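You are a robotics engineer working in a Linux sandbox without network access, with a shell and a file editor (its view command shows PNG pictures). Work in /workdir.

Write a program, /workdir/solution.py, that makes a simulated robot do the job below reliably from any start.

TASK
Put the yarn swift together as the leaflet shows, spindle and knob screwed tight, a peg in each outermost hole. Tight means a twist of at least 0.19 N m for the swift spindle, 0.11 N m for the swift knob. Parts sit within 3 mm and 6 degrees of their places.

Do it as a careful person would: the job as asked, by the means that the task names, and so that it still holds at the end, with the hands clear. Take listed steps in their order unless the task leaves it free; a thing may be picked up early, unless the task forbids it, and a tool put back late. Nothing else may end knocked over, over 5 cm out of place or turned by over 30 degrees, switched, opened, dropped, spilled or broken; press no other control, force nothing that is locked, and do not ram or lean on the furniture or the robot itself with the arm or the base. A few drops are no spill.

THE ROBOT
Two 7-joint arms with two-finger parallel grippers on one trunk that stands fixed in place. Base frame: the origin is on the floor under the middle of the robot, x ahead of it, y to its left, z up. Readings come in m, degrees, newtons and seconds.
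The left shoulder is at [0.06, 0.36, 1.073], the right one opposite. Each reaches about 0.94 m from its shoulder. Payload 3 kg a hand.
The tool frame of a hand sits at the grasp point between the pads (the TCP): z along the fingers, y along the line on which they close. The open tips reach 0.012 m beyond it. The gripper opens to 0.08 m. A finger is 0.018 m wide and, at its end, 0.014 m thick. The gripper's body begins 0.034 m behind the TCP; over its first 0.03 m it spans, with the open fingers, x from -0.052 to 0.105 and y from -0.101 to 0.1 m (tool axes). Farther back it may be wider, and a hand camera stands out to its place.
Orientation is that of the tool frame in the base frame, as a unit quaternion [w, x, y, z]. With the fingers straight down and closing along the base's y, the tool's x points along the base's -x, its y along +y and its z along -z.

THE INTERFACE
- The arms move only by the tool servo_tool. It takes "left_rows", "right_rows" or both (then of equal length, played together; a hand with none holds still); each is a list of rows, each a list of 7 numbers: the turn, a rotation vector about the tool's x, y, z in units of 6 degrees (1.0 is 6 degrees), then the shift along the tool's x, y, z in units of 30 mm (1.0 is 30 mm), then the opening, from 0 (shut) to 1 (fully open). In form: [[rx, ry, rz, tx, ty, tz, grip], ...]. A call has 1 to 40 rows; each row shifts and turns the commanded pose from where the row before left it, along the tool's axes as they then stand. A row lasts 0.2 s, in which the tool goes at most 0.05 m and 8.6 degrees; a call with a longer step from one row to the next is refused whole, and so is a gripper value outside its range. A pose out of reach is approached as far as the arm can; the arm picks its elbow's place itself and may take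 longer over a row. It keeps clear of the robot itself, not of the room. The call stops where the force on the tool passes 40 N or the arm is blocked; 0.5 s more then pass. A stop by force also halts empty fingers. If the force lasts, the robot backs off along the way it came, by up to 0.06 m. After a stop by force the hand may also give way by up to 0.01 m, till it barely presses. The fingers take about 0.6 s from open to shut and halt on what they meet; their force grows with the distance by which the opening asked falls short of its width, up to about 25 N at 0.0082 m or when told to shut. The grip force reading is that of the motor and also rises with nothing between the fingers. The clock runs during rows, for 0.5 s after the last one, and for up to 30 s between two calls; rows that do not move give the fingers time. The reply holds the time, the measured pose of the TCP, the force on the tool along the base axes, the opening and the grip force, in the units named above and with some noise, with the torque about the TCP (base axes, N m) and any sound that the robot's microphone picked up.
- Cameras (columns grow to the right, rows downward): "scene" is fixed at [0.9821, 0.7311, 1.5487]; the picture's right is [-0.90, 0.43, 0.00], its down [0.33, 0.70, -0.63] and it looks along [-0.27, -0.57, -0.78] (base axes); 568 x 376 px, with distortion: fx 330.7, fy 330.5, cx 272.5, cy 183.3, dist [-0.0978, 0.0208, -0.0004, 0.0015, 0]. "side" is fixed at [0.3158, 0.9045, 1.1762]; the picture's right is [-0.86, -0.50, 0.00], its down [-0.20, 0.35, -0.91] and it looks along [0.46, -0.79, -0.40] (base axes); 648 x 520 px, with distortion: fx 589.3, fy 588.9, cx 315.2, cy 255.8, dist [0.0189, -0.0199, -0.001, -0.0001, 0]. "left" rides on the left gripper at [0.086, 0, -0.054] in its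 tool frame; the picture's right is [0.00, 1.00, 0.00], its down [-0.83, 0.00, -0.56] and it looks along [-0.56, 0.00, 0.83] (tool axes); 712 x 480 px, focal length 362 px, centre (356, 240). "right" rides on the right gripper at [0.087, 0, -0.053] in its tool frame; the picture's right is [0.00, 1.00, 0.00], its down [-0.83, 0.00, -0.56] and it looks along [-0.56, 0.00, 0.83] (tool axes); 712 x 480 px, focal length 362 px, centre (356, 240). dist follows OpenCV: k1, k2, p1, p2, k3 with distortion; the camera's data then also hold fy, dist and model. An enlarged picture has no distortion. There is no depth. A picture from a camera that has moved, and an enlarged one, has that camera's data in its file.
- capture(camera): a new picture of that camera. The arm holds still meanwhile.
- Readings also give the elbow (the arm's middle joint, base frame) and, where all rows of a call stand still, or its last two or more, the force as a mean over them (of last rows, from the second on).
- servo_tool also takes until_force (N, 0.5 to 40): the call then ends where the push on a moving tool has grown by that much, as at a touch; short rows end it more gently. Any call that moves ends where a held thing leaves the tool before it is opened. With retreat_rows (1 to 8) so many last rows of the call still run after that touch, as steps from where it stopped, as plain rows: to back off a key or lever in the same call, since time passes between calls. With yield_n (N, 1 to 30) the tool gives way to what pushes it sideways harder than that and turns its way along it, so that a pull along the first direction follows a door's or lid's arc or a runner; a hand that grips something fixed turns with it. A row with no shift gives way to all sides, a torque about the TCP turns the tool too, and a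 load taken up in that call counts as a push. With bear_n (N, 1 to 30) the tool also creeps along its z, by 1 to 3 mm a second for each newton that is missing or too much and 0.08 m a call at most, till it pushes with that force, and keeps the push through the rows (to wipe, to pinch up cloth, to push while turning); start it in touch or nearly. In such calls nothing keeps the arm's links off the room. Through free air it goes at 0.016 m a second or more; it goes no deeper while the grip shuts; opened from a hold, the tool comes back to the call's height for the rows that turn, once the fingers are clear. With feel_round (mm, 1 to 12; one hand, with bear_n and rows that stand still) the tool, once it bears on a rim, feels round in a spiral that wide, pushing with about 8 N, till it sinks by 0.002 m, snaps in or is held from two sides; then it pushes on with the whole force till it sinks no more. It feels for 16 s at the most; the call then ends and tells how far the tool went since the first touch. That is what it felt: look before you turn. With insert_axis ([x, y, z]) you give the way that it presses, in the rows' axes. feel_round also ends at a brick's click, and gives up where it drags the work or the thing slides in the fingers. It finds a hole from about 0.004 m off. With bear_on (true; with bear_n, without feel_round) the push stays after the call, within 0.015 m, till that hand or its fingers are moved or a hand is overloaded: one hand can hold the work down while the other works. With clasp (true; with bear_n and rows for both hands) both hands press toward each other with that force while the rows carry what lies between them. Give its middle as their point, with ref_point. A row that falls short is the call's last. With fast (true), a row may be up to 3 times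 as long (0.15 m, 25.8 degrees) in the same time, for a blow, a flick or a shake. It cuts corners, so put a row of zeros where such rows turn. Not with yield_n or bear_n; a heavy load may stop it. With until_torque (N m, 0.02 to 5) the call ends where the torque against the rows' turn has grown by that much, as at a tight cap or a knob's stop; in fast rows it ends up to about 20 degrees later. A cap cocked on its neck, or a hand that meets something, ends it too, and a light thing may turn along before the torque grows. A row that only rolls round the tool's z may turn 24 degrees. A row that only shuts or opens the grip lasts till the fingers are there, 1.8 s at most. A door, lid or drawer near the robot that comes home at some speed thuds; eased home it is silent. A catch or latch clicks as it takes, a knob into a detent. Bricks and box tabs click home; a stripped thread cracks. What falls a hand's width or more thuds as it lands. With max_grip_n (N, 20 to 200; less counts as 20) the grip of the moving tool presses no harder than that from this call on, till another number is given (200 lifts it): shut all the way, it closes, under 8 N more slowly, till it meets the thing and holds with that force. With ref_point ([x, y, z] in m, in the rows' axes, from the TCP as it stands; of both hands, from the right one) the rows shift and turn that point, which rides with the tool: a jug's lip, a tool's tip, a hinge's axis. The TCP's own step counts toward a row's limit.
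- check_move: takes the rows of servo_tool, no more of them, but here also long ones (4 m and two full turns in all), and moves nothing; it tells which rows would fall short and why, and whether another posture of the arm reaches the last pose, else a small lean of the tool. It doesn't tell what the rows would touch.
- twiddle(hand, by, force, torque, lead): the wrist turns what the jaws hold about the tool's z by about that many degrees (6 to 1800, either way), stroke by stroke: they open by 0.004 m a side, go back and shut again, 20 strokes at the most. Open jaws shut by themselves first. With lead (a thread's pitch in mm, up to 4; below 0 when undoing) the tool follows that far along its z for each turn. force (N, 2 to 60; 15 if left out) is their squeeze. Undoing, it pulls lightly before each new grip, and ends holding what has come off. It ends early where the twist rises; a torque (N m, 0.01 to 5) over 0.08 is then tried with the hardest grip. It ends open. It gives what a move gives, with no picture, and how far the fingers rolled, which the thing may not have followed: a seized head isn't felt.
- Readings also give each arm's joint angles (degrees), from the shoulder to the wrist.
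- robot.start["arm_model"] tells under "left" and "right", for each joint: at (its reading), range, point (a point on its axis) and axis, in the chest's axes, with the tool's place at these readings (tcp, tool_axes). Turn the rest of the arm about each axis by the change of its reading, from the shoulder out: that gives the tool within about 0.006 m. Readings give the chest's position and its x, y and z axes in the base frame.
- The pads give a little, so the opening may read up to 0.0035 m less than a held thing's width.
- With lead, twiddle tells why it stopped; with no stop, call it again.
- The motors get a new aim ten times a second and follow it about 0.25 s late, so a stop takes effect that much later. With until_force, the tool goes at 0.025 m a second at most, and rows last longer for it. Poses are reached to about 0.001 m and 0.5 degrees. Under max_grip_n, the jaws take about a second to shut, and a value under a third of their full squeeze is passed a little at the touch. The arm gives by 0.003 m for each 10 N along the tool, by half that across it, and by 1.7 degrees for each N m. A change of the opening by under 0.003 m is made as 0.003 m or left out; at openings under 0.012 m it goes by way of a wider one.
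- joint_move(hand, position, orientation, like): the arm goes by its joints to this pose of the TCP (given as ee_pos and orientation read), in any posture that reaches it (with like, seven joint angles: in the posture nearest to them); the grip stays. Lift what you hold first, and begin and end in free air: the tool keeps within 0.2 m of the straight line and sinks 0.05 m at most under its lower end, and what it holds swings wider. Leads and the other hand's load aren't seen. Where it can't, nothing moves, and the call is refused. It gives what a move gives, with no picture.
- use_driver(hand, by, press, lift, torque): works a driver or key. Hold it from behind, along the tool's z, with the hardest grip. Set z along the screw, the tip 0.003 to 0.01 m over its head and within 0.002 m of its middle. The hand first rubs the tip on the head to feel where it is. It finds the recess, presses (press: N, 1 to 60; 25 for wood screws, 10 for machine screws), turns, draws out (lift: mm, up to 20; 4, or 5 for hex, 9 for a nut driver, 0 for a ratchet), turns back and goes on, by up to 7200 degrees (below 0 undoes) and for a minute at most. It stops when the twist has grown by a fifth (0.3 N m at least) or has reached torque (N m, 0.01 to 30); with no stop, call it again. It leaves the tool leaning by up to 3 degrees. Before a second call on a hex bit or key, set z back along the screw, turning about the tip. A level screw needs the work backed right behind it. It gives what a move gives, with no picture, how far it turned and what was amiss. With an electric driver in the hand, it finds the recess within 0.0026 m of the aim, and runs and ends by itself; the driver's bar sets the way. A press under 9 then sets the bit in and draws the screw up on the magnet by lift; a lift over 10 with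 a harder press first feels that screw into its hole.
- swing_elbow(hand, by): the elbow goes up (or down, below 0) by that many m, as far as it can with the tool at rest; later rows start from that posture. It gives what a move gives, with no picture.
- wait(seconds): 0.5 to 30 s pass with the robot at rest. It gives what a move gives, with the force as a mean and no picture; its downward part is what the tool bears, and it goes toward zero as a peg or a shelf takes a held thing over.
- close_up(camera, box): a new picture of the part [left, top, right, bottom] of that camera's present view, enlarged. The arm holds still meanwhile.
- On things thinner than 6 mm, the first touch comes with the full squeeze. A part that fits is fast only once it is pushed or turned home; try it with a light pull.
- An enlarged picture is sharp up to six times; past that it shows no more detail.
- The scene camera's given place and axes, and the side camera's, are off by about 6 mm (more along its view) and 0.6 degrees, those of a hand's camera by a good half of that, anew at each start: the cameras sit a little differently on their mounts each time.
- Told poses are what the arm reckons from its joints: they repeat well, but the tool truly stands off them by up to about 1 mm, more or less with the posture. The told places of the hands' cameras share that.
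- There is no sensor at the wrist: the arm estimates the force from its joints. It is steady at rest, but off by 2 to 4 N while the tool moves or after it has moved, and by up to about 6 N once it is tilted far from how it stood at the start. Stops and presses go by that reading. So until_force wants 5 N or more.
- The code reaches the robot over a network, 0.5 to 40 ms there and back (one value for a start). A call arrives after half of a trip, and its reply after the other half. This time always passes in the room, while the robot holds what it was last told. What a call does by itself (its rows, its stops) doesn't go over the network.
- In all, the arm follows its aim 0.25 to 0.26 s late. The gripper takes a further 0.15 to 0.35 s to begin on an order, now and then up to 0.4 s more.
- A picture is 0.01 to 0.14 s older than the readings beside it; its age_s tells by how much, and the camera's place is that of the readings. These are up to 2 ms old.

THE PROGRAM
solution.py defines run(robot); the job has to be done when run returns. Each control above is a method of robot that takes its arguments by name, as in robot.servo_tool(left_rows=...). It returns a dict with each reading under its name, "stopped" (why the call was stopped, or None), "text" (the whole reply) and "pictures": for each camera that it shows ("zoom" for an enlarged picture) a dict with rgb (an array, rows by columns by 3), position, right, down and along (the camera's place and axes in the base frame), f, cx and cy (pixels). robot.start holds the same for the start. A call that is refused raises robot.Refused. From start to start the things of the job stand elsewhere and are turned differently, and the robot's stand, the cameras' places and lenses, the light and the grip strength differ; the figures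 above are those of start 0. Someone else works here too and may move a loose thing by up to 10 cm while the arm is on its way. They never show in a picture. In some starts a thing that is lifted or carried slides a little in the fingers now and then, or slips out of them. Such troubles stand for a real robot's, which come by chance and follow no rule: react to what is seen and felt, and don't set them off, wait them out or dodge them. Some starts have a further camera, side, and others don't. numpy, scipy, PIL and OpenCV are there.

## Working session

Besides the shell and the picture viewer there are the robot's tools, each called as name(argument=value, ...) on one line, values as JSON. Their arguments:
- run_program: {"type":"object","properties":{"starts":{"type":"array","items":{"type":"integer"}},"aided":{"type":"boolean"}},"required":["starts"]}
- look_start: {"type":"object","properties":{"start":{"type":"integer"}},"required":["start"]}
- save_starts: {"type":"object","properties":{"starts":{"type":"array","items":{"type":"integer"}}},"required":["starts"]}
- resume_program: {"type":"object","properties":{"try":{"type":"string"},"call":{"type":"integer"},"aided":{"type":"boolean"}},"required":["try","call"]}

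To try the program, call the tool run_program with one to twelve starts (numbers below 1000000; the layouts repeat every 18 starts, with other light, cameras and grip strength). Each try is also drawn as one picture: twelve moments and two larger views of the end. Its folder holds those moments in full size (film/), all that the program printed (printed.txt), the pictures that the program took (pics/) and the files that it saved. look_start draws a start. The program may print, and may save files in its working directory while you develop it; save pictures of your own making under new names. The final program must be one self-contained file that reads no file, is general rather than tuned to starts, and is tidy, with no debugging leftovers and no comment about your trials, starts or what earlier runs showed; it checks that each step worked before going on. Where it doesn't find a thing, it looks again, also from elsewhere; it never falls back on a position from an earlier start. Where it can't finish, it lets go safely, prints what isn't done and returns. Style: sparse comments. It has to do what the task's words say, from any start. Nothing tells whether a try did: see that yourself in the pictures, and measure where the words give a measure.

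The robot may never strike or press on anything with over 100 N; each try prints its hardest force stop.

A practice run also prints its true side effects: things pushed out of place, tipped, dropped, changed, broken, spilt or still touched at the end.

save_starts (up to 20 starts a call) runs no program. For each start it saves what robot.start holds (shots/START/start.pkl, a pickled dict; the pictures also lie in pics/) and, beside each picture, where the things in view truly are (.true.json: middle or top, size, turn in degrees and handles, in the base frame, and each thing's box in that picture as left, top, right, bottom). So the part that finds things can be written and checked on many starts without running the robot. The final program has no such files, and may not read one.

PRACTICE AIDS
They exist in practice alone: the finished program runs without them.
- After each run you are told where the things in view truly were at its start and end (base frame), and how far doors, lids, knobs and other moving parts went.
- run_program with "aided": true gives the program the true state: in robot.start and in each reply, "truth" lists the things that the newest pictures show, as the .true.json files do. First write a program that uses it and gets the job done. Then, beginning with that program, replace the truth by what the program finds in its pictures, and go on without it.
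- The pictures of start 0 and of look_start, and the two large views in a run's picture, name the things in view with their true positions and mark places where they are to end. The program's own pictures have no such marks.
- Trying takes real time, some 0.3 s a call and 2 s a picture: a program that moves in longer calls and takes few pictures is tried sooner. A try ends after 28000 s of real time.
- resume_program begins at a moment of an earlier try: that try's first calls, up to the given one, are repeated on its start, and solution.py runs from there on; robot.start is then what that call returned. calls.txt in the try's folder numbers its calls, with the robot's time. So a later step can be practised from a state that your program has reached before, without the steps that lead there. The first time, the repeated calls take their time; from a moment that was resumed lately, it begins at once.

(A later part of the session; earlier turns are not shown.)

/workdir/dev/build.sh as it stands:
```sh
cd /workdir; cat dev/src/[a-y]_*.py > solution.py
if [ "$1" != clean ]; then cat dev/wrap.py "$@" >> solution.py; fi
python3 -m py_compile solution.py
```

```bash
cd /workdir; cat dev/src/a_geom.py; wc solution.py
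```

```text
"""Assembles the table yarn swift: look, plan a grasp, place, check, and try again where needed."""
import itertools
from collections import Counter, namedtuple
from contextlib import contextmanager, suppress

import cv2
import numpy as np
from scipy.spatial.transform import Rotation

MM = 0.001
X, Y, Z = np.eye(3)
SIGNS = np.array(list(itertools.product((-1, 1), repeat=3)))
TABLE, TOP = 0.72, 0.729  # heights of the table and of the board on it


class Trouble(Exception):
    """A step went wrong in a way that a new attempt may put right."""


# ---------------------------------------------------------------- poses

def pose(R=np.eye(3), p=(0, 0, 0)):
    T = np.eye(4)
    T[:3, :3], T[:3, 3] = R, p
    return T


def shift(x=0.0, y=0.0, z=0.0):
    return pose(p=(x, y, z))


def turn(axis, degrees):
    return pose(Rotation.from_rotvec(unit(axis) * np.radians(degrees)).as_matrix())


def twist(xi):
    return pose(Rotation.from_rotvec(xi[3:]).as_matrix(), xi[:3])


def about(point, T):
    return shift(*point) @ T @ shift(*-np.asarray(point))


def unit(v):
    v = np.asarray(v, float)
    return v / (np.linalg.norm(v, axis=-1, keepdims=True) + 1e-12)


def carry(T, points):
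    return points @ T[:3, :3].T + T[:3, 3]


def heading(T):
    return np.degrees(np.arctan2(T[1, 0], T[0, 0]))


def lean(T):
    return np.degrees(np.arccos(np.clip(T[2, 2], -1, 1)))


def wrap(degrees, period=360):
    return (degrees + period / 2) % period - period / 2


def swing(a, b):
    """The shortest rotation that takes direction a to direction b."""
    axis = np.cross(a, b)
    angle = np.degrees(np.arctan2(np.linalg.norm(axis), a @ b))
    return turn(axis if np.linalg.norm(axis) > 1e-9 else Y, angle)


def flat(x, y, z, degrees=0.0):
    return shift(x, y, z) @ turn(Z, degrees)


inv, norm = np.linalg.inv, np.linalg.norm
DOWN = turn(Y, 180)


# ---------------------------------------------------------------- shapes (given in mm)

def span(x0, x1, y0, y1, z0, z1):
    """A box as (pose of its middle, half sizes)."""
    lo, hi = np.array([x0, y0, z0]) * MM, np.array([x1, y1, z1]) * MM
    return shift(*(lo + hi) / 2), np.abs(hi - lo) / 2


def line(a, b):
    a, b = np.array(a) * MM, np.array(b) * MM
    n = max(2, int(norm(b - a) / MM))
    t = (np.arange(n)[:, None] + 0.5) / n
    return a + t * (b - a), np.tile((b - a) / n, (n, 1))


def circle(x, z, r, y=0):
    n = max(40, int(6.3 * r))
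    a = np.arange(n) * 2 * np.pi / n
    c, s = np.cos(a), np.sin(a)
    return (np.column_stack([x + r * c, y + r * s, z + 0 * a]) * MM,
            np.column_stack([-s, c, 0 * a]) * (2 * np.pi * r * MM / n))


def prism(outline, y0, y1):
    """The edges of an x-z outline drawn out along y."""
    edges = []
    for (xa, za), (xb, zb) in zip(outline, outline[1:] + outline[:1]):
        edges += [line((xa, y, za), (xb, y, zb)) for y in (y0, y1)]
        edges.append(line((xa, y0, za), (xa, y1, za)))
    return edges


class Shape:
    """Boxes and a turned profile, with the edges that a camera can see of them.

    The profile runs upward as (radius, height, sides); sunk lowers what hides, so that bevels stay in view."""

    def __init__(self, boxes=(), edges=(), profile=(), creases=True, sunk=0, rounding=0):
        self.profile, self.creases = np.array(profile, float).reshape(-1, 3) * [MM, MM, 1], creases
        self.sunk, self.rounding = sunk * MM, rounding * MM
        self.boxes, self.bulk = list(boxes), list(boxes)
        self.points, self.steps = (np.vstack([e[i] for e in edges] + [np.zeros((0, 3))]) for i in (0, 1))
        for (r0, z0, _), (r1, z1, _) in zip(profile, profile[1:]):
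            r = max(r0, r1)
            if z1 - z0 > 2.5 and r > 11:
                T, half = span(-r, r, -0.42 * r, 0.42 * r, z0, z1)
                self.bulk += [(turn(Z, a) @ T, half) for a in (0, 45, 90, 135)]
            elif z1 - z0 > 2.5:
                self.bulk.append(span(-r, r, -r, r, z0, z1))
        self.corners = np.vstack([carry(T, SIGNS * half) for T, half in self.bulk])
        if len(profile):
            a = np.arange(0, 2 * np.pi, np.pi / 6)
            rims = [np.column_stack([r * np.cos(a), r * np.sin(a), z + 0 * a]) for r, z, _ in self.profile]
            self.corners = np.vstack(rims)

    def edges(self, eye):
        if len(self.profile) == 0:
            side = np.sign(self.points) * (np.abs(self.points) > self.corners.max(0) - 1e-6)
            side *= np.abs(side).sum(1, keepdims=True) == 2
            limb = unit(np.cross(self.steps, eye - self.points))
            facing = (limb * side).sum(1, keepdims=True)
            outward = np.where(np.abs(facing) > 1, limb * np.sign(facing), unit(side))
            return self.points + self.rounding * (outward - side), self.steps
        r, z, sides = self.profile.T[..., None]
        a = np.arange(48) * np.pi / 24
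        r = r * np.cos(np.pi / sides) / np.cos((a + np.pi / sides) % (2 * np.pi / sides) - np.pi / sides)
        mesh = np.stack([r * np.cos(a), r * np.sin(a), z + 0 * a], -1)
        ahead = np.roll(mesh, -1, 1)
        normals = np.cross(ahead[:-1] - mesh[1:], ahead[1:] - mesh[:-1])
        facing = (normals * (eye - mesh[:-1])).sum(-1) > 0
        rim = facing[:-1] | facing[1:] if self.creases else facing[:-1] ^ facing[1:]
        limb = (facing ^ np.roll(facing, 1, 1)) & (np.diff(z, axis=0) > 0)
        start, end = np.vstack([mesh[1:-1][rim], mesh[:-1][limb]]), np.vstack([ahead[1:-1][rim], mesh[1:][limb]])
        count = np.ceil(norm(end - start, axis=1) / (0.6 * MM)).astype(int)
        steps = np.repeat((end - start) / count[:, None], count, 0)
        place = np.arange(count.sum()) - np.repeat(np.cumsum(count) - count, count) + 0.5
        points = np.repeat(start, count, 0) + steps * place[:, None]
        return np.vstack([self.points, points]), np.vstack([self.steps, steps])

    def hides(self, points, eye, skin):
        """Which of the points (in the shape's axes) it hides from the eye, when grown by skin."""
        ray = eye - points
        ray = np.where(np.abs(ray) < 1e-9, 1e-9, ray)
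        hidden = np.zeros(len(points), bool)
        for T, half in self.boxes:
            half = half + skin - 0.3 * self.rounding
            lo, hi = T[:3, 3] - half, T[:3, 3] + half - self.sunk * Z
            a, b = (lo - points) / ray, (hi - points) / ray
            hidden |= np.maximum(np.minimum(a, b).max(1), 0) < np.minimum(np.maximum(a, b).min(1), 1)
        square, cross = (ray[:, :2] ** 2).sum(1), (ray[:, :2] * points[:, :2]).sum(1)
        for (r0, z0, sides), (r1, z1, _) in zip(self.profile, self.profile[1:]):
            if z1 - z0 > 2 * MM:
                r = min(r0, r1) * np.cos(np.pi / sides) + skin
                room = cross ** 2 - square * ((points[:, :2] ** 2).sum(1) - r ** 2)
                root = np.sqrt(np.maximum(room, 0))
                a, b = (z0 - skin - points[:, 2]) / ray[:, 2], (z1 + skin - points[:, 2]) / ray[:, 2]
                enter = np.maximum(np.maximum((-cross - root) / square, np.minimum(a, b)), 0)
                hidden |= (room > 0) & (enter < np.minimum(np.minimum((root - cross) / square, np.maximum(a, b)), 1))
        return hidden


def bar(length, width, height, up, circles, sunk=0):
    """A bar with a halving notch in its middle, opening up (1) or down (-1)."""
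    l, w, h, n, floor = length / 2, width / 2, up * height / 2, width / 2 + 0.4, -0.4 * up
    outline = [(-l, -h), (l, -h), (l, h), (n + 1.1, h), (n, floor), (-n, floor), (-n - 1.1, h), (-l, h)]
    boxes = [span(-l, l, -w, w, -h, floor), span(-l, -n - 1, -w, w, -h, h), span(n + 1, l, -w, w, -h, h)]
    return Shape(boxes, prism(outline, -w, w) + [circle(*c) for c in circles], sunk=sunk, rounding=0.9)


def slab(length, width, z0, z1, circles=()):
    l, w = length / 2, width / 2
    edges = prism([(-l, z0), (l, z0), (l, z1), (-l, z1)], -w, w) + [circle(*c) for c in circles]
    return Shape([span(-l, l, -w, w, z0, z1)], edges)


def turned(*points, faceted=(), **options):
    """A turned shape from (radius, height) pairs; those radii that are in faceted have twelve sides."""
    points = [(0, points[0][1]), *points, (0, points[-1][1])]
    return Shape(profile=[(r, z, 12 if r in faceted else 48) for r, z in points], **options)


PEG_HOLES = [(s * x, z, r) for s in (-1, 1) for x in (90, 125, 160) for z, r in ((9, 6.3), (8, 5.3))]
SOCKETS = (-120, -60, 0, 60, 120)
PAD_EDGES = (((8, 42, 10.15), (8, 52, 10.15)), ((8.8, 41, -5.5), (8.8, 48, -5.5)), ((-8.8, 41, -5.5), (-8.8, 46, -5.5)),
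             ((-8.8, 40, -5), (-8.8, 40, 0)), ((8.8, 49.25, -5), (8.8, 49.25, 7)), ((8.8, 54.2, -5), (8.8, 54.2, 7)))
SHAPES = {
    'base': bar(260, 40, 22, 1, [(0, -0.4, 5.9), (0, -0.4, 3.1)]),
    'foot': bar(260, 40, 22, -1, [(0, 11, 4.1)]),
    'lower arm': bar(360, 32, 18, 1, PEG_HOLES + [(0, -0.4, 4.6)], 0.8),
    'upper arm': bar(360, 32, 18, -1, PEG_HOLES + [(0, 9, 4.6)], 0.8),
    'spindle': turned((2, -38.4), (3, -37.3), (3, -21.9), (13, -20.9), (13, -8.9), (3.95, -7.9), (3.95, 30.2),
                      (3, 31.3), (3, 36.75), (2, 38.3), faceted=(13,)),
    'ring': turned((18, -10), (18, 10), edges=[circle(0, z, 4.5) for z in (-10, 10)]),
    'knob': turned((10, -11), (15, -7), (15, 6), (10, 11), faceted=(10, 15)),
    'peg': turned((4, -45), (5, -44), (5, -31.7), (7, -31.7), (7, 29.1), (9.92, 35.2), (9.92, 40.2), (6.2, 45),
                  creases=False),
    'board': slab(390, 740, -9, 0),
    'rack': slab(300, 40, 0, 12, [(x, 12, 5.5) for x in SOCKETS]),
    'pads': Shape([span(0, 0, 0, 0, 99, 99)], [line(*np.multiply(e, (1, s, 1))) for s in (-1, 1) for e in PAD_EDGES]),
}


def along_bar(length, y, z):
    return np.array([(s * x, k * y, z) for s in (-1, 1) for k in (-1, 1) for x in range(30, length // 2, 10)]) * MM


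COLOURS = {  # each kind's colour, and points that show it
    'base': ('walnut', along_bar(260, 10, 8)), 'foot': ('walnut', along_bar(260, 10, 8)),
    'lower arm': ('beech', along_bar(360, 10, 8)), 'upper arm': ('beech', along_bar(360, 10, 8)),
    'ring': ('walnut', circle(0, 5, 11)[0][::4]), 'knob': ('red', circle(0, 4, 7)[0][::4]),
    'spindle': ('brass', circle(0, -14.9, 9)[0][::4]), 'peg': ('teal', line((0, 0, -28), (0, 0, 42))[0][::4]),
}
BARS = ('base', 'foot', 'lower arm', 'upper arm')
TWINS = {'base': 'foot', 'foot': 'base', 'lower arm': 'upper arm', 'upper arm': 'lower arm'}
COLLAR, PIN = -14.9 * MM * Z, -39 * MM * Z  # on the spindle and on a peg


class Part:
    def __init__(self, kind, T=None):
        self.kind, self.shape, self.T = kind, SHAPES[kind], T
        self.lay = T  # where it last lay

    @property
    def p(self):
        return self.T[:3, 3]


def put(parts, poses):
    for part, T in zip(parts, poses):
        part.T = T


def fingers(opening):
    w, boxes = opening / MM / 2, []
    for s in (-1, 1):
        boxes += [span(-9, 9, s * w, s * (w + 14), -6, 12), span(-10, 10, s * w, s * (w + 20), -18, -6),
                  span(-10.5, 10.5, s * w, s * (w + 27), -34, -18)]
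    return boxes


CAMERA = np.array([0.086, 0, -0.054])
PALM = [span(-19, 19, -102, 102, -46, -32), span(-22, 22, -103, 103, -66, -46), span(-28, 28, -103, 103, -105, -66),
        span(-54, -28, -20, 20, -90, -48), (shift(0.093, 0, -0.064) @ turn(Y, -34), np.full(3, 0.013)),
        (shift(0.058, 0, -0.082) @ turn(Y, -25), np.array([0.032, 0.007, 0.006])), span(-48, 48, -48, 48, -250, -100)]
SIGHT = [(shift(0.047, 0, -0.06) @ turn(Y, -38), np.array([0.008, 0.012, 0.05]))]  # from a hovering camera to the grasp


def placed(boxes, T):
    return [(T @ B, half) for B, half in boxes]


def bulk(parts):
    return [box for part in parts if part.T is not None for box in placed(part.shape.bulk, part.T)]
 1868 12729 96823 solution.py
```

```bash
cd /workdir; cat dev/src/b_see.py; python3 -m pyflakes solution.py 2>&1 | head
```

```text
# ---------------------------------------------------------------- fitting shapes to pictures

def camera_pose(picture):
    R = Rotation.from_matrix(np.column_stack([picture[k] for k in ('right', 'down', 'along')]))
    return pose(R.as_matrix(), picture['position'])


class View:
    def __init__(self, picture, arm):
        self.arm, self.opening = arm, arm.opening
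        self.rgb = cv2.GaussianBlur(np.asarray(picture['rgb'], np.float32), (0, 0), 0.6)
        self.told = camera_pose(picture)
        self.tool = self.told @ inv(arm.mount)
        self.f, self.centre = picture['f'], np.array([picture['cx'], picture['cy']]) - 0.5
        self.size = np.array(self.rgb.shape[1::-1])
        self.fix, self.maps, self.tints = np.eye(4), None, None

    @property
    def T(self):
        return self.fix @ self.told @ self.arm.lens

    def project(self, points):
        q = carry(inv(self.T), points)
        return self.centre + self.f * q[..., :2] / np.maximum(q[..., 2:], 1e-3), q[..., 2]

    def slopes(self, points):
        """How the pixels of these points go with their places: n x 2 x 3."""
        q = carry(inv(self.T), points)
        R = self.T[:3, :3].T
        return (R[:2] - q[:, :2, None] / q[:, 2:, None] * R[2]) * (self.f / q[:, 2:, None])

    def ground(self, pixels, z):
        ray = np.column_stack([(np.atleast_2d(pixels) - self.centre) / self.f, np.ones(len(np.atleast_2d(pixels)))])
        ray = ray @ self.T[:3, :3].T
        return self.T[:3, 3] + ray * ((z - self.T[2, 3]) / np.minimum(ray[:, 2:], -1e-3))

    def sample(self, image, pixels):
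        pixels = pixels.astype(np.float32)
        if not pixels.size:
            return np.zeros(pixels.shape[:-1] + image.shape[2:], np.float32)
        return cv2.remap(image, pixels[..., 0], pixels[..., 1], cv2.INTER_LINEAR, borderMode=cv2.BORDER_REPLICATE)

    def open_to(self, points, parts, own=()):
        """Which points are in the picture and behind neither the hand nor any of the parts."""
        pixels, depth = self.project(points)
        seen = (depth > 0.02) & ((pixels > 3) & (pixels < self.size - 4)).all(1)
        covers = [(Shape(fingers(self.opening + MM)), self.fix @ self.tool, MM)] * all(p.kind != 'pads' for p in own)
        covers += [(p.shape, p.T, -0.2 * MM) for p in {*parts, *own} if p.T is not None]
        for shape, T, skin in covers:
            back, at = inv(T), np.flatnonzero(seen)
            seen[at] = ~shape.hides(carry(back, points[at]), carry(back, self.T[:3, 3]), skin)
        return seen

    def edges(self, group, others):
        """Points about 3 px apart on the group's visible edges, and the edges' normals in the picture."""
        found = [p.shape.edges(carry(inv(p.T), self.T[:3, 3])) for p in group]
        points = np.vstack([carry(p.T, e[0]) for p, e in zip(group, found)])
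        steps = np.vstack([e[1] @ p.T[:3, :3].T for p, e in zip(group, found)])
        along = self.project(points + steps)[0] - self.project(points)[0]
        keep = np.diff(np.cumsum(np.minimum(norm(along, axis=1) / 3, 1)) // 1, prepend=0) > 0
        keep[keep] = self.open_to(points[keep], others, group)
        return points[keep], unit(along[keep])[:, ::-1] * [1, -1]

    def free_of(self, parts):
        """A mask of the pixels that neither the fingers nor the parts cover."""
        mask = np.ones(self.size[::-1], np.uint8)
        for T, half in placed(fingers(self.opening), self.fix @ self.tool) + bulk(parts):
            pixels, depth = self.project(carry(T, SIGNS * (half + 2 * MM)))
            if depth.min() > 0.01:
                cv2.fillConvexPoly(mask, cv2.convexHull(pixels.astype(np.int32)), 0)
        return mask

    def tint(self, name):
        """Which pixels have this colour, judged against the colour of the board."""
        if self.tints is None:
            log = np.log((cv2.GaussianBlur(self.rgb, (0, 0), 0.8) + 6) / (self.arm.white + 6))
            light, warm, yellow = log.mean(2), log[..., 0] - log[..., 1], log[..., 1] - log[..., 2]
            red, brass = (warm - 0.6 * yellow > 0.42) & (warm > 0.33), (yellow - warm > 0.42) & (warm > -0.1)
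            walnut = ((warm - 0.75 * yellow > 0.075) & (light < -0.17) | (light < -1) & (warm > 0)) & ~red & ~brass
            beech = (warm + 0.12 * light > 0.045) & (light > -0.8) & ~walnut & ~red & ~brass
            self.tints = {'red': red, 'brass': brass, 'walnut': walnut, 'beech': beech, 'teal': warm < -0.5}
        return self.tints[name].astype(np.float32)

    def edge_maps(self):
        """How much each pixel looks like a sharp edge, for eight directions."""
        if self.maps is None:
            gx, gy = (cv2.Sobel(self.rgb, cv2.CV_32F, *d, scale=1 / 8) for d in ((1, 0), (0, 1)))
            light = cv2.GaussianBlur(self.rgb.mean(2), (0, 0), 3) + 25
            self.maps = []
            for a in np.arange(8) * np.pi / 8:
                g = contrast(gx * np.float32(np.cos(a)) + gy * np.float32(np.sin(a))) / light
                g = g * g / (g * g + 0.035 ** 2)
                self.maps.append(cv2.GaussianBlur(g, (0, 0), 0.8) - cv2.GaussianBlur(g, (0, 0), 5) * 0.7)
            self.maps = np.array(self.maps)
        return self.maps

    def offsets(self, points, normals, reach):
        """For each point, how far along its normal the picture's edge lies, and how clear that is."""
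        s = np.arange(-reach - 2, reach + 2.01, 0.5)
        line_ = self.project(points)[0][:, None] + s[:, None] * normals[:, None]
        side = (normals[:, ::-1] * [1, -1])[:, None]
        colour = sum(self.sample(self.rgb, line_ + k * side) for k in (-1.2, 0, 1.2)) / 3
        g = contrast(colour[:, 4:] - colour[:, :-4]) / 2
        s, rows = s[2:-2], np.arange(len(points))
        g /= colour.mean((1, 2))[:, None] + 25
        peak = (g[:, 1:-1] >= g[:, :-2]) & (g[:, 1:-1] > g[:, 2:])
        clear = g[:, 1:-1] / (g[:, 1:-1] + 0.04)
        i = np.argmax(peak * clear * np.exp(-(s[1:-1] / reach) ** 2), axis=1)
        a, b, c = g[rows, i], g[rows, i + 1], g[rows, i + 2]
        offset = s[i + 1] + 0.25 * np.clip((a - c) / np.minimum(a - 2 * b + c, -1e-9), -2, 2)
        return offset, peak[rows, i] * b ** 2 / (b ** 2 + 0.025 ** 2)


def contrast(change):
    """Size of a change of colour; a change of hue counts for more than one of brightness."""
    grey = change.mean(-1)
    return np.sqrt(grey ** 2 + 3 * ((change - grey[..., None]) ** 2).mean(-1))


class Body:
    """Parts that move as one in a fit, free by sigma (mm and degrees) along and about a frame's axes."""

    def __init__(self, parts, sigma, frame=None):
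        self.parts = parts
        self.frame = shift(*parts[0].p) if frame is None else frame
        self.sigma = np.r_[np.array(sigma[:3]) * MM, np.radians(sigma[3:])] + 1e-7
        self.first, self.xi = [p.T for p in parts], np.zeros(6)

    def move(self, step):
        self.xi = self.xi + step
        for part, T in zip(self.parts, self.first):
            part.T = self.frame @ twist(self.xi) @ inv(self.frame) @ T

    def levers(self, points):
        return levers(self.frame @ shift(*self.xi[:3]), points)


def levers(frame, points):
    """How points go with a small shift and turn in the frame's axes: n x 3 x 6."""
    axes = frame[:3, :3].T
    turns = np.cross(axes[None], (points - frame[:3, 3])[:, None])
    return np.concatenate([np.broadcast_to(axes, turns.shape), turns], 1).transpose(0, 2, 1)


def search(body, views, others, reach):
    """Tries shifts and turns up to reach (mm and degrees) and keeps the one that fits the edges best."""
    reach = np.r_[np.array(reach[:3]) * MM, np.radians(reach[3:])]
    sets = []
    for view in views:
        points, normals = view.edges(body.parts, others)
        pick = slice(None, None, 1 + len(points) // 350)
        points, normals = points[pick], normals[pick]
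        if len(points):
            bins = np.round(np.arctan2(normals[:, 1], normals[:, 0]) * 8 / np.pi).astype(int) % 8
            sets.append((view, view.project(points)[0], view.slopes(points) @ body.levers(points), bins))
    if not sets:
        return 0.0
    rate = np.sqrt(np.mean(np.vstack([(s[2] ** 2).sum(1) for s in sets]), axis=0))
    pitch = 1.6
    while np.prod(2 * np.ceil(reach * rate / pitch) + 1) > 30000:
        pitch *= 1.1
    grid = [np.linspace(-r, r, 2 * int(np.ceil(r * k / pitch)) + 1) for r, k in zip(reach, rate)]
    trials = np.stack(np.meshgrid(*grid, indexing='ij'), -1).reshape(-1, 6).astype(np.float32)
    score = np.zeros(len(trials))
    for view, pixels, slope, bins in sets:
        maps, pixels, slope = view.edge_maps(), (pixels + 0.5).astype(np.float32), slope.astype(np.float32)
        for i in range(0, len(trials), 3000):
            u, v = (np.clip(trials[i:i + 3000] @ slope[:, k].T + pixels[:, k], 0, view.size[k] - 1).astype(np.int32)
                    for k in (0, 1))
            score[i:i + 3000] += maps[bins, v, u].sum(1)
    score *= 1 - 0.04 * ((trials / (reach + 1e-9)) ** 2).sum(1)
    body.move(trials[np.argmax(score)])
    return score.max() / (10 + sum(len(s[1]) for s in sets))


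def fit(body, views, others, reaches=(4, 3, 2)):
    """Settles the body on the edges in the views. Returns its edge points and how well each found an edge."""
    prior = body.sigma ** -2.0
    for reach in reaches:
        found = []
        for view in views:
            points, normals = view.edges(body.parts, others)
            if len(points):
                slope = (normals[:, None] @ view.slopes(points) @ body.levers(points))[:, 0]
                found.append((points, slope, *view.offsets(points, normals, reach)))
        if not found:
            return np.zeros((0, 3)), np.zeros(0)
        points, J, gaps, clear = (np.concatenate(column) for column in zip(*found))
        step = np.zeros(6)
        for scale in np.geomspace(reach, reach / 3.5, 6):
            weight = clear / (1 + ((gaps - J @ step) / scale) ** 2) ** 2 / 4
            step = np.linalg.solve((J.T * weight) @ J + np.diag(prior), J.T @ (weight * gaps) - prior * body.xi)
        body.move(step)
    return points, clear * (np.abs(gaps - J @ step) < 1.3)


def refine(body, views, others):
    """Fits the body to the whole picture and then to its enlargements as well."""
    found = fit(body, views[:1], others)
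    return fit(body, views, others, (6, 4, 3)) if len(views) > 1 else found


def best_fit(parts, views, others, sigma, *reaches):
    """Fits the parts where they are, and again after a search within each reach, which must do clearly better."""
    origin, best = [part.T for part in parts], (-1.0,)
    for k, reach in enumerate([None, *reaches]):
        if k < 2 or best[0] < 0.8:
            put(parts, origin)
            if reach:
                search(Body(parts, (9,) * 6), views[:1], others, reach)
            hits = refine(Body(parts, sigma), views, others)[1]
            if share(hits, 40) > best[0] + 0.04:
                best = share(hits, 40), [part.T for part in parts], hits
                origin = best[1] if reach else origin
    put(parts, best[1])
    return best[2]


def share(hits, fewest=12):
    return hits.sum() / max(len(hits), fewest)


def agreement(part, points, hits):
    """How well a part's edges were found. A bar must match crosswise too, or it could lie anywhere along its line."""
    if part.kind not in BARS:
        return share(hits)
    crosswise = np.abs(carry(inv(part.T), points)[:, 1]) < part.shape.corners[:, 1].max() - 2 * MM
    return min(share(hits, 40), share(hits[crosswise]) + 0.2)


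def colour_share(part, views, others):
    name, core = COLOURS[part.kind]
    points, hits = carry(part.T, core), [np.zeros(0)]
    for view in views:
        seen = points[view.open_to(points, [p for p in others if p is not part])]
        if len(seen):
            hits.append(view.sample(view.tint(name), view.project(seen)[0][None])[0])
    return share(np.concatenate(hits), 2)
python3.13: No module named pyflakes
```

```bash
cd /workdir; sh dev/build.sh clean; cp -r dev/src dev/src_043; cp solution.py dev/sol_043.py; md5sum solution.py; tail -5 solution.py
```

```text
91845188a0a6c64697204fb124643618  solution.py
    for arm in job.arms:
        with suppress(Trouble, robot.Refused):
            job.park(arm)
    if not done:
        print('Not done:', ', '.join(part.kind for part in job.scene.loose) or 'lining the rotor up with the feet')
```

run_program(starts=[105,106,107,108,109,110,114,116,117,118,119,120], aided=false)

```text
start 105: the program ran to its end; ended at 1255 s after 806 calls; force stops 0; side effects: none; picture: runs/043_start105/film.png
truly, at the start (base frame, m): cross foot middle [0.755, -0.027, 0.74], turned 0.0 degrees; spacer ring middle [0.63, 0.357, 0.739], turned 149.0 degrees; lower arm middle [0.755, 0.468, 0.738], turned 0.0 degrees; upper arm middle [0.746, 0.535, 0.738], turned 0.0 degrees; yarn peg middle [0.695, -0.112, 0.774], turned -90.0 degrees; yarn peg middle [0.755, -0.112, 0.774], turned -90.0 degrees; yarn peg middle [0.815, -0.112, 0.774], turned -90.0 degrees; yarn peg middle [0.875, -0.112, 0.774], turned -90.0 degrees; swift spindle middle [0.637, -0.07, 0.74], turned -175.0 degrees; swift knob middle [0.574, 0.069, 0.74], turned -164.0 degrees; swift base middle [0.755, 0.218, 0.74], turned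 -90.0 degrees; swift board middle [0.755, 0.218, 0.73], turned -90.0 degrees
truly, at the end (base frame, m): cross foot middle [0.764, 0.229, 0.74], turned -29.0 degrees; spacer ring middle [0.764, 0.229, 0.775], turned -53.0 degrees; lower arm middle [0.765, 0.229, 0.794], turned -119.0 degrees; upper arm middle [0.765, 0.229, 0.794], turned 153.0 degrees; yarn peg middle [0.841, 0.37, 0.835], turned 80.0 degrees; yarn peg middle [0.622, 0.302, 0.836], turned 56.0 degrees; yarn peg middle [0.907, 0.156, 0.834], turned 73.0 degrees; yarn peg middle [0.688, 0.089, 0.835], turned 88.0 degrees; swift spindle middle [0.764, 0.229, 0.773], turned -4.0 degrees; swift knob middle [0.764, 0.229, 0.815], turned -115.0 degrees; napkin middle [0.854, 0.705, 0.739], its own corners [[0.776, 0.796, 0.725], [0.782, 0.632, 0.725], [0.929, 0.62, 0.736], [0.922, 0.765, 0.725]], 35% lying open; white bin middle [0.852, 0.705, 0.74], turned -90.0 degrees
Trying again: the peg slipped out of the fingers.
Trying again: the peg slipped out of the fingers.

start 106: the program ran to its end; ended at 1005 s after 657 calls; force stops 0; side effects: none; picture: runs/043_start106/film.png
truly, at the start (base frame, m): cross foot middle [0.704, -0.086, 0.74], turned -8.0 degrees; spacer ring middle [0.685, 0.124, 0.739], turned 82.0 degrees; lower arm middle [0.755, 0.418, 0.738], turned 0.0 degrees; upper arm middle [0.855, 0.481, 0.738], turned 5.0 degrees; yarn peg middle [0.695, -0.162, 0.774], turned -90.0 degrees; yarn peg middle [0.755, -0.162, 0.774], turned -90.0 degrees; yarn peg middle [0.815, -0.162, 0.774], turned -90.0 degrees; yarn peg middle [0.875, -0.162, 0.774], turned -90.0 degrees; swift spindle middle [0.635, -0.162, 0.767], turned -90.0 degrees; swift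 knob middle [0.635, -0.002, 0.74], turned -90.0 degrees; swift base middle [0.755, 0.168, 0.74], turned -90.0 degrees; swift board middle [0.755, 0.168, 0.73], turned -90.0 degrees
truly, at the end (base frame, m): cross foot middle [0.758, 0.166, 0.74], turned -11.0 degrees; spacer ring middle [0.758, 0.166, 0.775], turned -118.0 degrees; lower arm middle [0.758, 0.165, 0.794], turned -102.0 degrees; upper arm middle [0.758, 0.165, 0.794], turned 167.0 degrees; yarn peg middle [0.792, 0.321, 0.835], turned 93.0 degrees; yarn peg middle [0.915, 0.129, 0.835], turned 147.0 degrees; yarn peg middle [0.725, 0.009, 0.835], turned 59.0 degrees; yarn peg middle [0.602, 0.202, 0.835], turned -32.0 degrees; swift spindle middle [0.758, 0.166, 0.773], turned 83.0 degrees; swift knob middle [0.758, 0.166, 0.815], turned 162.0 degrees; napkin middle [0.854, 0.655, 0.739], its own corners [[0.776, 0.746, 0.725], [0.782, 0.582, 0.725], [0.928, 0.57, 0.736], [0.922, 0.715, 0.725]], 35% lying open; white bin middle [0.852, 0.655, 0.74], turned -90.0 degrees

start 107: the program ran to its end; ended at 1101 s after 770 calls; force stops 0; side effects: none; picture: runs/043_start107/film.png
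truly, at the start (base frame, m): cross foot middle [0.742, -0.083, 0.74], turned -10.0 degrees; spacer ring middle [0.642, 0.22, 0.739], turned -62.0 degrees; lower arm middle [0.755, 0.418, 0.738], turned 0.0 degrees; upper arm middle [0.755, 0.493, 0.738], turned 0.0 degrees; yarn peg middle [0.695, -0.162, 0.774], turned -90.0 degrees; yarn peg middle [0.755, -0.162, 0.774], turned -90.0 degrees; yarn peg middle [0.815, -0.162, 0.774], turned -90.0 degrees; yarn peg middle [0.875, -0.162, 0.774], turned -90.0 degrees; swift spindle middle [0.578, -0.106, 0.74], turned -108.0 degrees; swift knob middle [0.591, 0.005, 0.74], turned -107.0 degrees; swift base middle [0.755, 0.168, 0.74], turned -90.0 degrees; swift board middle [0.755, 0.168, 0.73], turned -90.0 degrees
truly, at the end (base frame, m): cross foot middle [0.748, 0.166, 0.74], turned -18.0 degrees; spacer ring middle [0.749, 0.166, 0.775], turned 89.0 degrees; lower arm middle [0.748, 0.166, 0.794], turned -109.0 degrees; upper arm middle [0.748, 0.166, 0.794], turned 162.0 degrees; yarn peg middle [0.8, 0.318, 0.835], turned 86.0 degrees; yarn peg middle [0.9, 0.117, 0.836], turned 144.0 degrees; yarn peg middle [0.695, 0.015, 0.835], turned 51.0 degrees; yarn peg middle [0.595, 0.215, 0.834], turned -38.0 degrees; swift spindle middle [0.748, 0.166, 0.773], turned 24.0 degrees; swift knob middle [0.748, 0.166, 0.815], turned -69.0 degrees; napkin middle [0.854, 0.655, 0.739], its own corners [[0.776, 0.746, 0.725], [0.782, 0.582, 0.725], [0.929, 0.57, 0.736], [0.922, 0.715, 0.725]], 35% lying open; white bin middle [0.852, 0.655, 0.74], turned -90.0 degrees
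Trying again: the lower arm slipped out of the fingers.

start 108: the program ran to its end; ended at 1091 s after 728 calls; force stops 0; side effects: none; picture: runs/043_start108/film.png
truly, at the start (base frame, m): cross foot middle [0.755, -0.077, 0.74], turned 0.0 degrees; spacer ring middle [0.578, 0.221, 0.739], turned 174.0 degrees; lower arm middle [0.755, 0.418, 0.738], turned 0.0 degrees; upper arm middle [0.755, 0.493, 0.738], turned 0.0 degrees; yarn peg middle [0.695, -0.162, 0.774], turned -90.0 degrees; yarn peg middle [0.755, -0.162, 0.774], turned -90.0 degrees; yarn peg middle [0.815, -0.162, 0.774], turned -90.0 degrees; yarn peg middle [0.875, -0.162, 0.774], turned -90.0 degrees; swift spindle middle [0.591, -0.085, 0.74], turned -132.0 degrees; swift knob middle [0.813, 0.012, 0.74], turned -22.0 degrees; swift base middle [0.755, 0.168, 0.74], turned -90.0 degrees; swift board middle [0.755, 0.168, 0.73], turned -90.0 degrees
truly, at the end (base frame, m): cross foot middle [0.769, 0.158, 0.74], turned -5.0 degrees; spacer ring middle [0.77, 0.157, 0.775], turned -20.0 degrees; lower arm middle [0.77, 0.157, 0.794], turned -96.0 degrees; upper arm middle [0.77, 0.157, 0.794], turned 175.0 degrees; yarn peg middle [0.929, 0.143, 0.835], turned 167.0 degrees; yarn peg middle [0.787, 0.316, 0.835], turned 83.0 degrees; yarn peg middle [0.753, -0.002, 0.835], turned 65.0 degrees; yarn peg middle [0.61, 0.171, 0.835], turned -25.0 degrees; swift spindle middle [0.77, 0.157, 0.773], turned 26.0 degrees; swift knob middle [0.77, 0.157, 0.815], turned 61.0 degrees; napkin middle [0.854, 0.655, 0.739], its own corners [[0.776, 0.746, 0.725], [0.782, 0.582, 0.725], [0.929, 0.57, 0.736], [0.922, 0.715, 0.725]], 35% lying open; white bin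 middle [0.852, 0.655, 0.74], turned -90.0 degrees
Trying again: the foot is not where it was.

start 109: the program ran to its end; ended at 976 s after 648 calls; force stops 0; side effects: none; picture: runs/043_start109/film.png
truly, at the start (base frame, m): cross foot middle [0.755, -0.077, 0.74], turned 0.0 degrees; spacer ring middle [0.604, 0.185, 0.739], turned -61.0 degrees; lower arm middle [0.755, 0.418, 0.738], turned 0.0 degrees; upper arm middle [0.773, 0.485, 0.738], turned -180.0 degrees; yarn peg middle [0.695, -0.162, 0.774], turned -90.0 degrees; yarn peg middle [0.755, -0.162, 0.774], turned -90.0 degrees; yarn peg middle [0.815, -0.162, 0.774], turned -90.0 degrees; yarn peg middle [0.875, -0.162, 0.774], turned -90.0 degrees; swift spindle middle [0.573, -0.109, 0.739], turned 168.0 degrees; swift knob middle [0.765, -0.007, 0.74], turned 109.0 degrees; swift base middle [0.755, 0.168, 0.74], turned -90.0 degrees; swift board middle [0.755, 0.168, 0.73], turned -90.0 degrees
truly, at the end (base frame, m): cross foot middle [0.766, 0.18, 0.74], turned -19.0 degrees; spacer ring middle [0.766, 0.18, 0.775], turned 104.0 degrees; lower arm middle [0.766, 0.179, 0.794], turned -112.0 degrees; upper arm middle [0.767, 0.179, 0.794], turned -21.0 degrees; yarn peg middle [0.827, 0.328, 0.835], turned 84.0 degrees; yarn peg middle [0.916, 0.122, 0.834], turned 140.0 degrees; yarn peg middle [0.706, 0.031, 0.835], turned 48.0 degrees; yarn peg middle [0.617, 0.237, 0.836], turned -42.0 degrees; swift spindle middle [0.766, 0.18, 0.773], turned 9.0 degrees; swift knob middle [0.766, 0.18, 0.815], turned -166.0 degrees; napkin middle [0.854, 0.655, 0.739], its own corners [[0.776, 0.746, 0.725], [0.782, 0.582, 0.725], [0.928, 0.57, 0.736], [0.922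, 0.715, 0.725]], 35% lying open; white bin middle [0.852, 0.655, 0.74], turned -90.0 degrees

start 110: the program ran to its end; ended at 1070 s after 704 calls; force stops 0; side effects: none; picture: runs/043_start110/film.png
truly, at the start (base frame, m): cross foot middle [0.755, -0.077, 0.74], turned 0.0 degrees; spacer ring middle [0.652, 0.151, 0.739], turned -95.0 degrees; lower arm middle [0.755, 0.418, 0.738], turned 0.0 degrees; upper arm middle [0.755, 0.493, 0.738], turned 0.0 degrees; yarn peg middle [0.695, -0.162, 0.774], turned -90.0 degrees; yarn peg middle [0.755, -0.162, 0.774], turned -90.0 degrees; yarn peg middle [0.815, -0.162, 0.774], turned -90.0 degrees; yarn peg middle [0.875, -0.162, 0.774], turned -90.0 degrees; swift spindle middle [0.711, -0.019, 0.74], turned -177.0 degrees; swift knob middle [0.591, -0.07, 0.74], turned -34.0 degrees; swift base middle [0.755, 0.168, 0.74], turned -90.0 degrees; swift board middle [0.755, 0.168, 0.73], turned -90.0 degrees
truly, at the end (base frame, m): cross foot middle [0.761, 0.159, 0.74], turned -13.0 degrees; spacer ring middle [0.762, 0.159, 0.775], turned 59.0 degrees; lower arm middle [0.761, 0.158, 0.794], turned -104.0 degrees; upper arm middle [0.761, 0.158, 0.794], turned 165.0 degrees; yarn peg middle [0.8, 0.313, 0.835], turned 91.0 degrees; yarn peg middle [0.916, 0.116, 0.835], turned 149.0 degrees; yarn peg middle [0.722, 0.003, 0.835], turned 55.0 degrees; yarn peg middle [0.607, 0.201, 0.835], turned -36.0 degrees; swift spindle middle [0.761, 0.159, 0.773], turned 13.0 degrees; swift knob middle [0.761, 0.159, 0.815], turned 21.0 degrees; napkin middle [0.854, 0.655, 0.739], its own corners [[0.776, 0.746, 0.725], [0.782, 0.582, 0.725], [0.929, 0.57, 0.736], [0.922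, 0.715, 0.725]], 35% lying open; white bin middle [0.852, 0.655, 0.74], turned -90.0 degrees

start 114: the program ran to its end; ended at 914 s after 617 calls; force stops 0; side effects: none; picture: runs/043_start114/film.png
truly, at the start (base frame, m): cross foot middle [0.755, -0.077, 0.74], turned 0.0 degrees; spacer ring middle [0.555, 0.329, 0.738], turned 63.0 degrees; lower arm middle [0.755, 0.418, 0.738], turned 0.0 degrees; upper arm middle [0.755, 0.493, 0.738], turned 0.0 degrees; yarn peg middle [0.695, -0.162, 0.774], turned -90.0 degrees; yarn peg middle [0.755, -0.162, 0.774], turned -90.0 degrees; yarn peg middle [0.815, -0.162, 0.774], turned -90.0 degrees; yarn peg middle [0.875, -0.162, 0.774], turned -90.0 degrees; swift spindle middle [0.771, -0.008, 0.74], turned -120.0 degrees; swift knob middle [0.581, -0.075, 0.74], turned -103.0 degrees; swift base middle [0.755, 0.168, 0.74], turned -90.0 degrees; swift board middle [0.755, 0.168, 0.73], turned -90.0 degrees
truly, at the end (base frame, m): cross foot middle [0.75, 0.18, 0.74], turned -28.0 degrees; spacer ring middle [0.751, 0.179, 0.775], turned -42.0 degrees; lower arm middle [0.75, 0.179, 0.794], turned -119.0 degrees; upper arm middle [0.75, 0.179, 0.794], turned 152.0 degrees; yarn peg middle [0.828, 0.32, 0.835], turned 81.0 degrees; yarn peg middle [0.892, 0.105, 0.836], turned 147.0 degrees; yarn peg middle [0.673, 0.039, 0.835], turned 42.0 degrees; yarn peg middle [0.608, 0.254, 0.834], turned -48.0 degrees; swift spindle middle [0.751, 0.18, 0.773], turned 17.0 degrees; swift knob middle [0.751, 0.18, 0.815], turned -27.0 degrees; napkin middle [0.854, 0.655, 0.739], its own corners [[0.776, 0.746, 0.725], [0.782, 0.582, 0.725], [0.929, 0.57, 0.736], [0.922, 0.715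, 0.725]], 35% lying open; white bin middle [0.852, 0.655, 0.74], turned -90.0 degrees

start 116: the program ran to its end; ended at 1101 s after 748 calls; force stops 0; side effects: none; picture: runs/043_start116/film.png
truly, at the start (base frame, m): cross foot middle [0.669, -0.066, 0.74], turned -5.0 degrees; spacer ring middle [0.652, 0.166, 0.739], turned 125.0 degrees; lower arm middle [0.755, 0.418, 0.738], turned 0.0 degrees; upper arm middle [0.809, 0.504, 0.738], turned 175.0 degrees; yarn peg middle [0.695, -0.162, 0.774], turned -90.0 degrees; yarn peg middle [0.755, -0.162, 0.774], turned -90.0 degrees; yarn peg middle [0.815, -0.162, 0.774], turned -90.0 degrees; yarn peg middle [0.875, -0.162, 0.774], turned -90.0 degrees; swift spindle middle [0.695, 0.008, 0.74], turned -157.0 degrees; swift knob middle [0.635, -0.002, 0.74], turned -90.0 degrees; swift base middle [0.755, 0.168, 0.74], turned -90.0 degrees; swift board middle [0.755, 0.168, 0.73], turned -90.0 degrees
truly, at the end (base frame, m): cross foot middle [0.734, 0.173, 0.74], turned -11.0 degrees; spacer ring middle [0.734, 0.173, 0.775], turned -60.0 degrees; lower arm middle [0.735, 0.173, 0.794], turned -102.0 degrees; upper arm middle [0.735, 0.173, 0.794], turned -11.0 degrees; yarn peg middle [0.767, 0.33, 0.835], turned 95.0 degrees; yarn peg middle [0.893, 0.142, 0.834], turned 152.0 degrees; yarn peg middle [0.702, 0.016, 0.835], turned 60.0 degrees; yarn peg middle [0.578, 0.203, 0.836], turned -32.0 degrees; swift spindle middle [0.735, 0.173, 0.773], turned 15.0 degrees; swift knob middle [0.735, 0.173, 0.815], turned -61.0 degrees; napkin middle [0.854, 0.655, 0.739], its own corners [[0.776, 0.746, 0.725], [0.782, 0.582, 0.725], [0.928, 0.57, 0.736], [0.922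, 0.715, 0.725]], 35% lying open; white bin middle [0.852, 0.655, 0.74], turned -90.0 degrees

start 117: the program ran to its end; ended at 1082 s after 704 calls; force stops 0; side effects: none; picture: runs/043_start117/film.png
truly, at the start (base frame, m): cross foot middle [0.755, -0.077, 0.74], turned 0.0 degrees; spacer ring middle [0.563, 0.318, 0.739], turned 97.0 degrees; lower arm middle [0.714, 0.43, 0.738], turned -177.0 degrees; upper arm middle [0.755, 0.493, 0.738], turned 0.0 degrees; yarn peg middle [0.695, -0.162, 0.774], turned -90.0 degrees; yarn peg middle [0.755, -0.162, 0.774], turned -90.0 degrees; yarn peg middle [0.815, -0.162, 0.774], turned -90.0 degrees; yarn peg middle [0.875, -0.162, 0.774], turned -90.0 degrees; swift spindle middle [0.583, -0.146, 0.74], turned -177.0 degrees; swift knob middle [0.595, -0.087, 0.74], turned -2.0 degrees; swift base middle [0.755, 0.168, 0.74], turned -90.0 degrees; swift board middle [0.755, 0.168, 0.73], turned -90.0 degrees
truly, at the end (base frame, m): cross foot middle [0.748, 0.169, 0.74], turned 174.0 degrees; spacer ring middle [0.749, 0.169, 0.775], turned -103.0 degrees; lower arm middle [0.748, 0.168, 0.794], turned 81.0 degrees; upper arm middle [0.748, 0.168, 0.794], turned 173.0 degrees; yarn peg middle [0.772, 0.327, 0.835], turned 99.0 degrees; yarn peg middle [0.906, 0.148, 0.836], turned 134.0 degrees; yarn peg middle [0.723, 0.01, 0.835], turned 63.0 degrees; yarn peg middle [0.588, 0.189, 0.834], turned -28.0 degrees; swift spindle middle [0.748, 0.169, 0.773], turned 77.0 degrees; swift knob middle [0.748, 0.169, 0.815], turned 140.0 degrees; napkin middle [0.854, 0.655, 0.739], its own corners [[0.776, 0.746, 0.725], [0.782, 0.582, 0.725], [0.929, 0.57, 0.736], [0.922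, 0.715, 0.725]], 35% lying open; white bin middle [0.852, 0.655, 0.74], turned -90.0 degrees
Trying again: the knob is not where it was.

start 118: the program ran to its end; ended at 1162 s after 800 calls; force stops 0; side effects: none; picture: runs/043_start118/film.png
truly, at the start (base frame, m): cross foot middle [0.708, -0.07, 0.74], turned -3.0 degrees; spacer ring middle [0.675, 0.141, 0.739], turned -137.0 degrees; lower arm middle [0.786, 0.406, 0.738], turned 178.0 degrees; upper arm middle [0.755, 0.493, 0.738], turned 0.0 degrees; yarn peg middle [0.695, -0.162, 0.774], turned -90.0 degrees; yarn peg middle [0.755, -0.162, 0.774], turned -90.0 degrees; yarn peg middle [0.815, -0.162, 0.774], turned -90.0 degrees; yarn peg middle [0.875, -0.162, 0.774], turned -90.0 degrees; swift spindle middle [0.566, -0.172, 0.737], turned -176.0 degrees; swift knob middle [0.586, 0.021, 0.74], turned -73.0 degrees; swift base middle [0.755, 0.168, 0.74], turned -90.0 degrees; swift board middle [0.755, 0.168, 0.73], turned -90.0 degrees
truly, at the end (base frame, m): cross foot middle [0.745, 0.173, 0.74], turned 175.0 degrees; spacer ring middle [0.746, 0.172, 0.775], turned 35.0 degrees; lower arm middle [0.746, 0.172, 0.794], turned 83.0 degrees; upper arm middle [0.746, 0.172, 0.794], turned 172.0 degrees; yarn peg middle [0.766, 0.331, 0.835], turned 81.0 degrees; yarn peg middle [0.904, 0.149, 0.835], turned 130.0 degrees; yarn peg middle [0.726, 0.013, 0.835], turned 74.0 degrees; yarn peg middle [0.587, 0.196, 0.835], turned -29.0 degrees; swift spindle middle [0.745, 0.173, 0.773], turned 34.0 degrees; swift knob middle [0.745, 0.173, 0.815], turned 160.0 degrees; napkin middle [0.854, 0.655, 0.739], its own corners [[0.776, 0.746, 0.725], [0.782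, 0.582, 0.725], [0.928, 0.57, 0.736], [0.922, 0.715, 0.725]], 35% lying open; white bin middle [0.852, 0.655, 0.74], turned -90.0 degrees
Trying again: the foot is not where it was.
Trying again: the upper arm slipped out of the fingers.

start 119: the program ran to its end; ended at 1181 s after 799 calls; force stops 0; side effects: none; picture: runs/043_start119/film.png
truly, at the start (base frame, m): cross foot middle [0.755, -0.077, 0.74], turned 0.0 degrees; spacer ring middle [0.585, 0.162, 0.739], turned 104.0 degrees; lower arm middle [0.755, 0.418, 0.738], turned 0.0 degrees; upper arm middle [0.755, 0.493, 0.738], turned 0.0 degrees; yarn peg middle [0.695, -0.162, 0.774], turned -90.0 degrees; yarn peg middle [0.755, -0.162, 0.774], turned -90.0 degrees; yarn peg middle [0.815, -0.162, 0.774], turned -90.0 degrees; yarn peg middle [0.875, -0.162, 0.774], turned -90.0 degrees; swift spindle middle [0.602, -0.139, 0.74], turned -134.0 degrees; swift knob middle [0.667, 0.002, 0.74], turned 136.0 degrees; swift base middle [0.755, 0.168, 0.74], turned -90.0 degrees; swift board middle [0.755, 0.168, 0.73], turned -90.0 degrees
truly, at the end (base frame, m): cross foot middle [0.766, 0.167, 0.74], turned -12.0 degrees; spacer ring middle [0.766, 0.166, 0.775], turned -88.0 degrees; lower arm middle [0.766, 0.166, 0.794], turned -104.0 degrees; upper arm middle [0.766, 0.166, 0.794], turned 166.0 degrees; yarn peg middle [0.806, 0.321, 0.835], turned 92.0 degrees; yarn peg middle [0.921, 0.127, 0.835], turned 147.0 degrees; yarn peg middle [0.726, 0.011, 0.835], turned 58.0 degrees; yarn peg middle [0.611, 0.205, 0.834], turned -34.0 degrees; swift spindle middle [0.766, 0.167, 0.773], turned 17.0 degrees; swift knob middle [0.766, 0.167, 0.815], turned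 7.0 degrees; napkin middle [0.854, 0.655, 0.739], its own corners [[0.776, 0.746, 0.725], [0.782, 0.582, 0.725], [0.929, 0.57, 0.736], [0.922, 0.715, 0.725]], 35% lying open; white bin middle [0.852, 0.655, 0.74], turned -90.0 degrees

start 120: the program ran to its end; ended at 1053 s after 698 calls; force stops 0; side effects: none; picture: runs/043_start120/film.png
truly, at the start (base frame, m): cross foot middle [0.828, -0.003, 0.74], turned 87.0 degrees; spacer ring middle [0.626, 0.22, 0.739], turned -93.0 degrees; lower arm middle [0.755, 0.418, 0.738], turned 0.0 degrees; upper arm middle [0.755, 0.493, 0.738], turned 0.0 degrees; yarn peg middle [0.695, -0.162, 0.774], turned -90.0 degrees; yarn peg middle [0.755, -0.162, 0.774], turned -90.0 degrees; yarn peg middle [0.815, -0.162, 0.774], turned -90.0 degrees; yarn peg middle [0.875, -0.162, 0.774], turned -90.0 degrees; swift spindle middle [0.591, -0.143, 0.74], turned 31.0 degrees; swift knob middle [0.587, -0.069, 0.74], turned -89.0 degrees; swift base middle [0.755, 0.168, 0.74], turned -90.0 degrees; swift board middle [0.755, 0.168, 0.73], turned -90.0 degrees
truly, at the end (base frame, m): cross foot middle [0.758, 0.168, 0.74], turned -25.0 degrees; spacer ring middle [0.757, 0.168, 0.775], turned 72.0 degrees; lower arm middle [0.758, 0.168, 0.794], turned -116.0 degrees; upper arm middle [0.758, 0.168, 0.794], turned 154.0 degrees; yarn peg middle [0.827, 0.312, 0.835], turned 79.0 degrees; yarn peg middle [0.903, 0.098, 0.834], turned 137.0 degrees; yarn peg middle [0.688, 0.023, 0.835], turned 46.0 degrees; yarn peg middle [0.614, 0.237, 0.836], turned -47.0 degrees; swift spindle middle [0.758, 0.168, 0.773], turned -6.0 degrees; swift knob middle [0.758, 0.168, 0.815], turned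 -11.0 degrees; napkin middle [0.854, 0.655, 0.739], its own corners [[0.776, 0.746, 0.725], [0.782, 0.582, 0.725], [0.929, 0.57, 0.736], [0.922, 0.715, 0.725]], 35% lying open; white bin middle [0.852, 0.655, 0.74], turned -90.0 degrees
```

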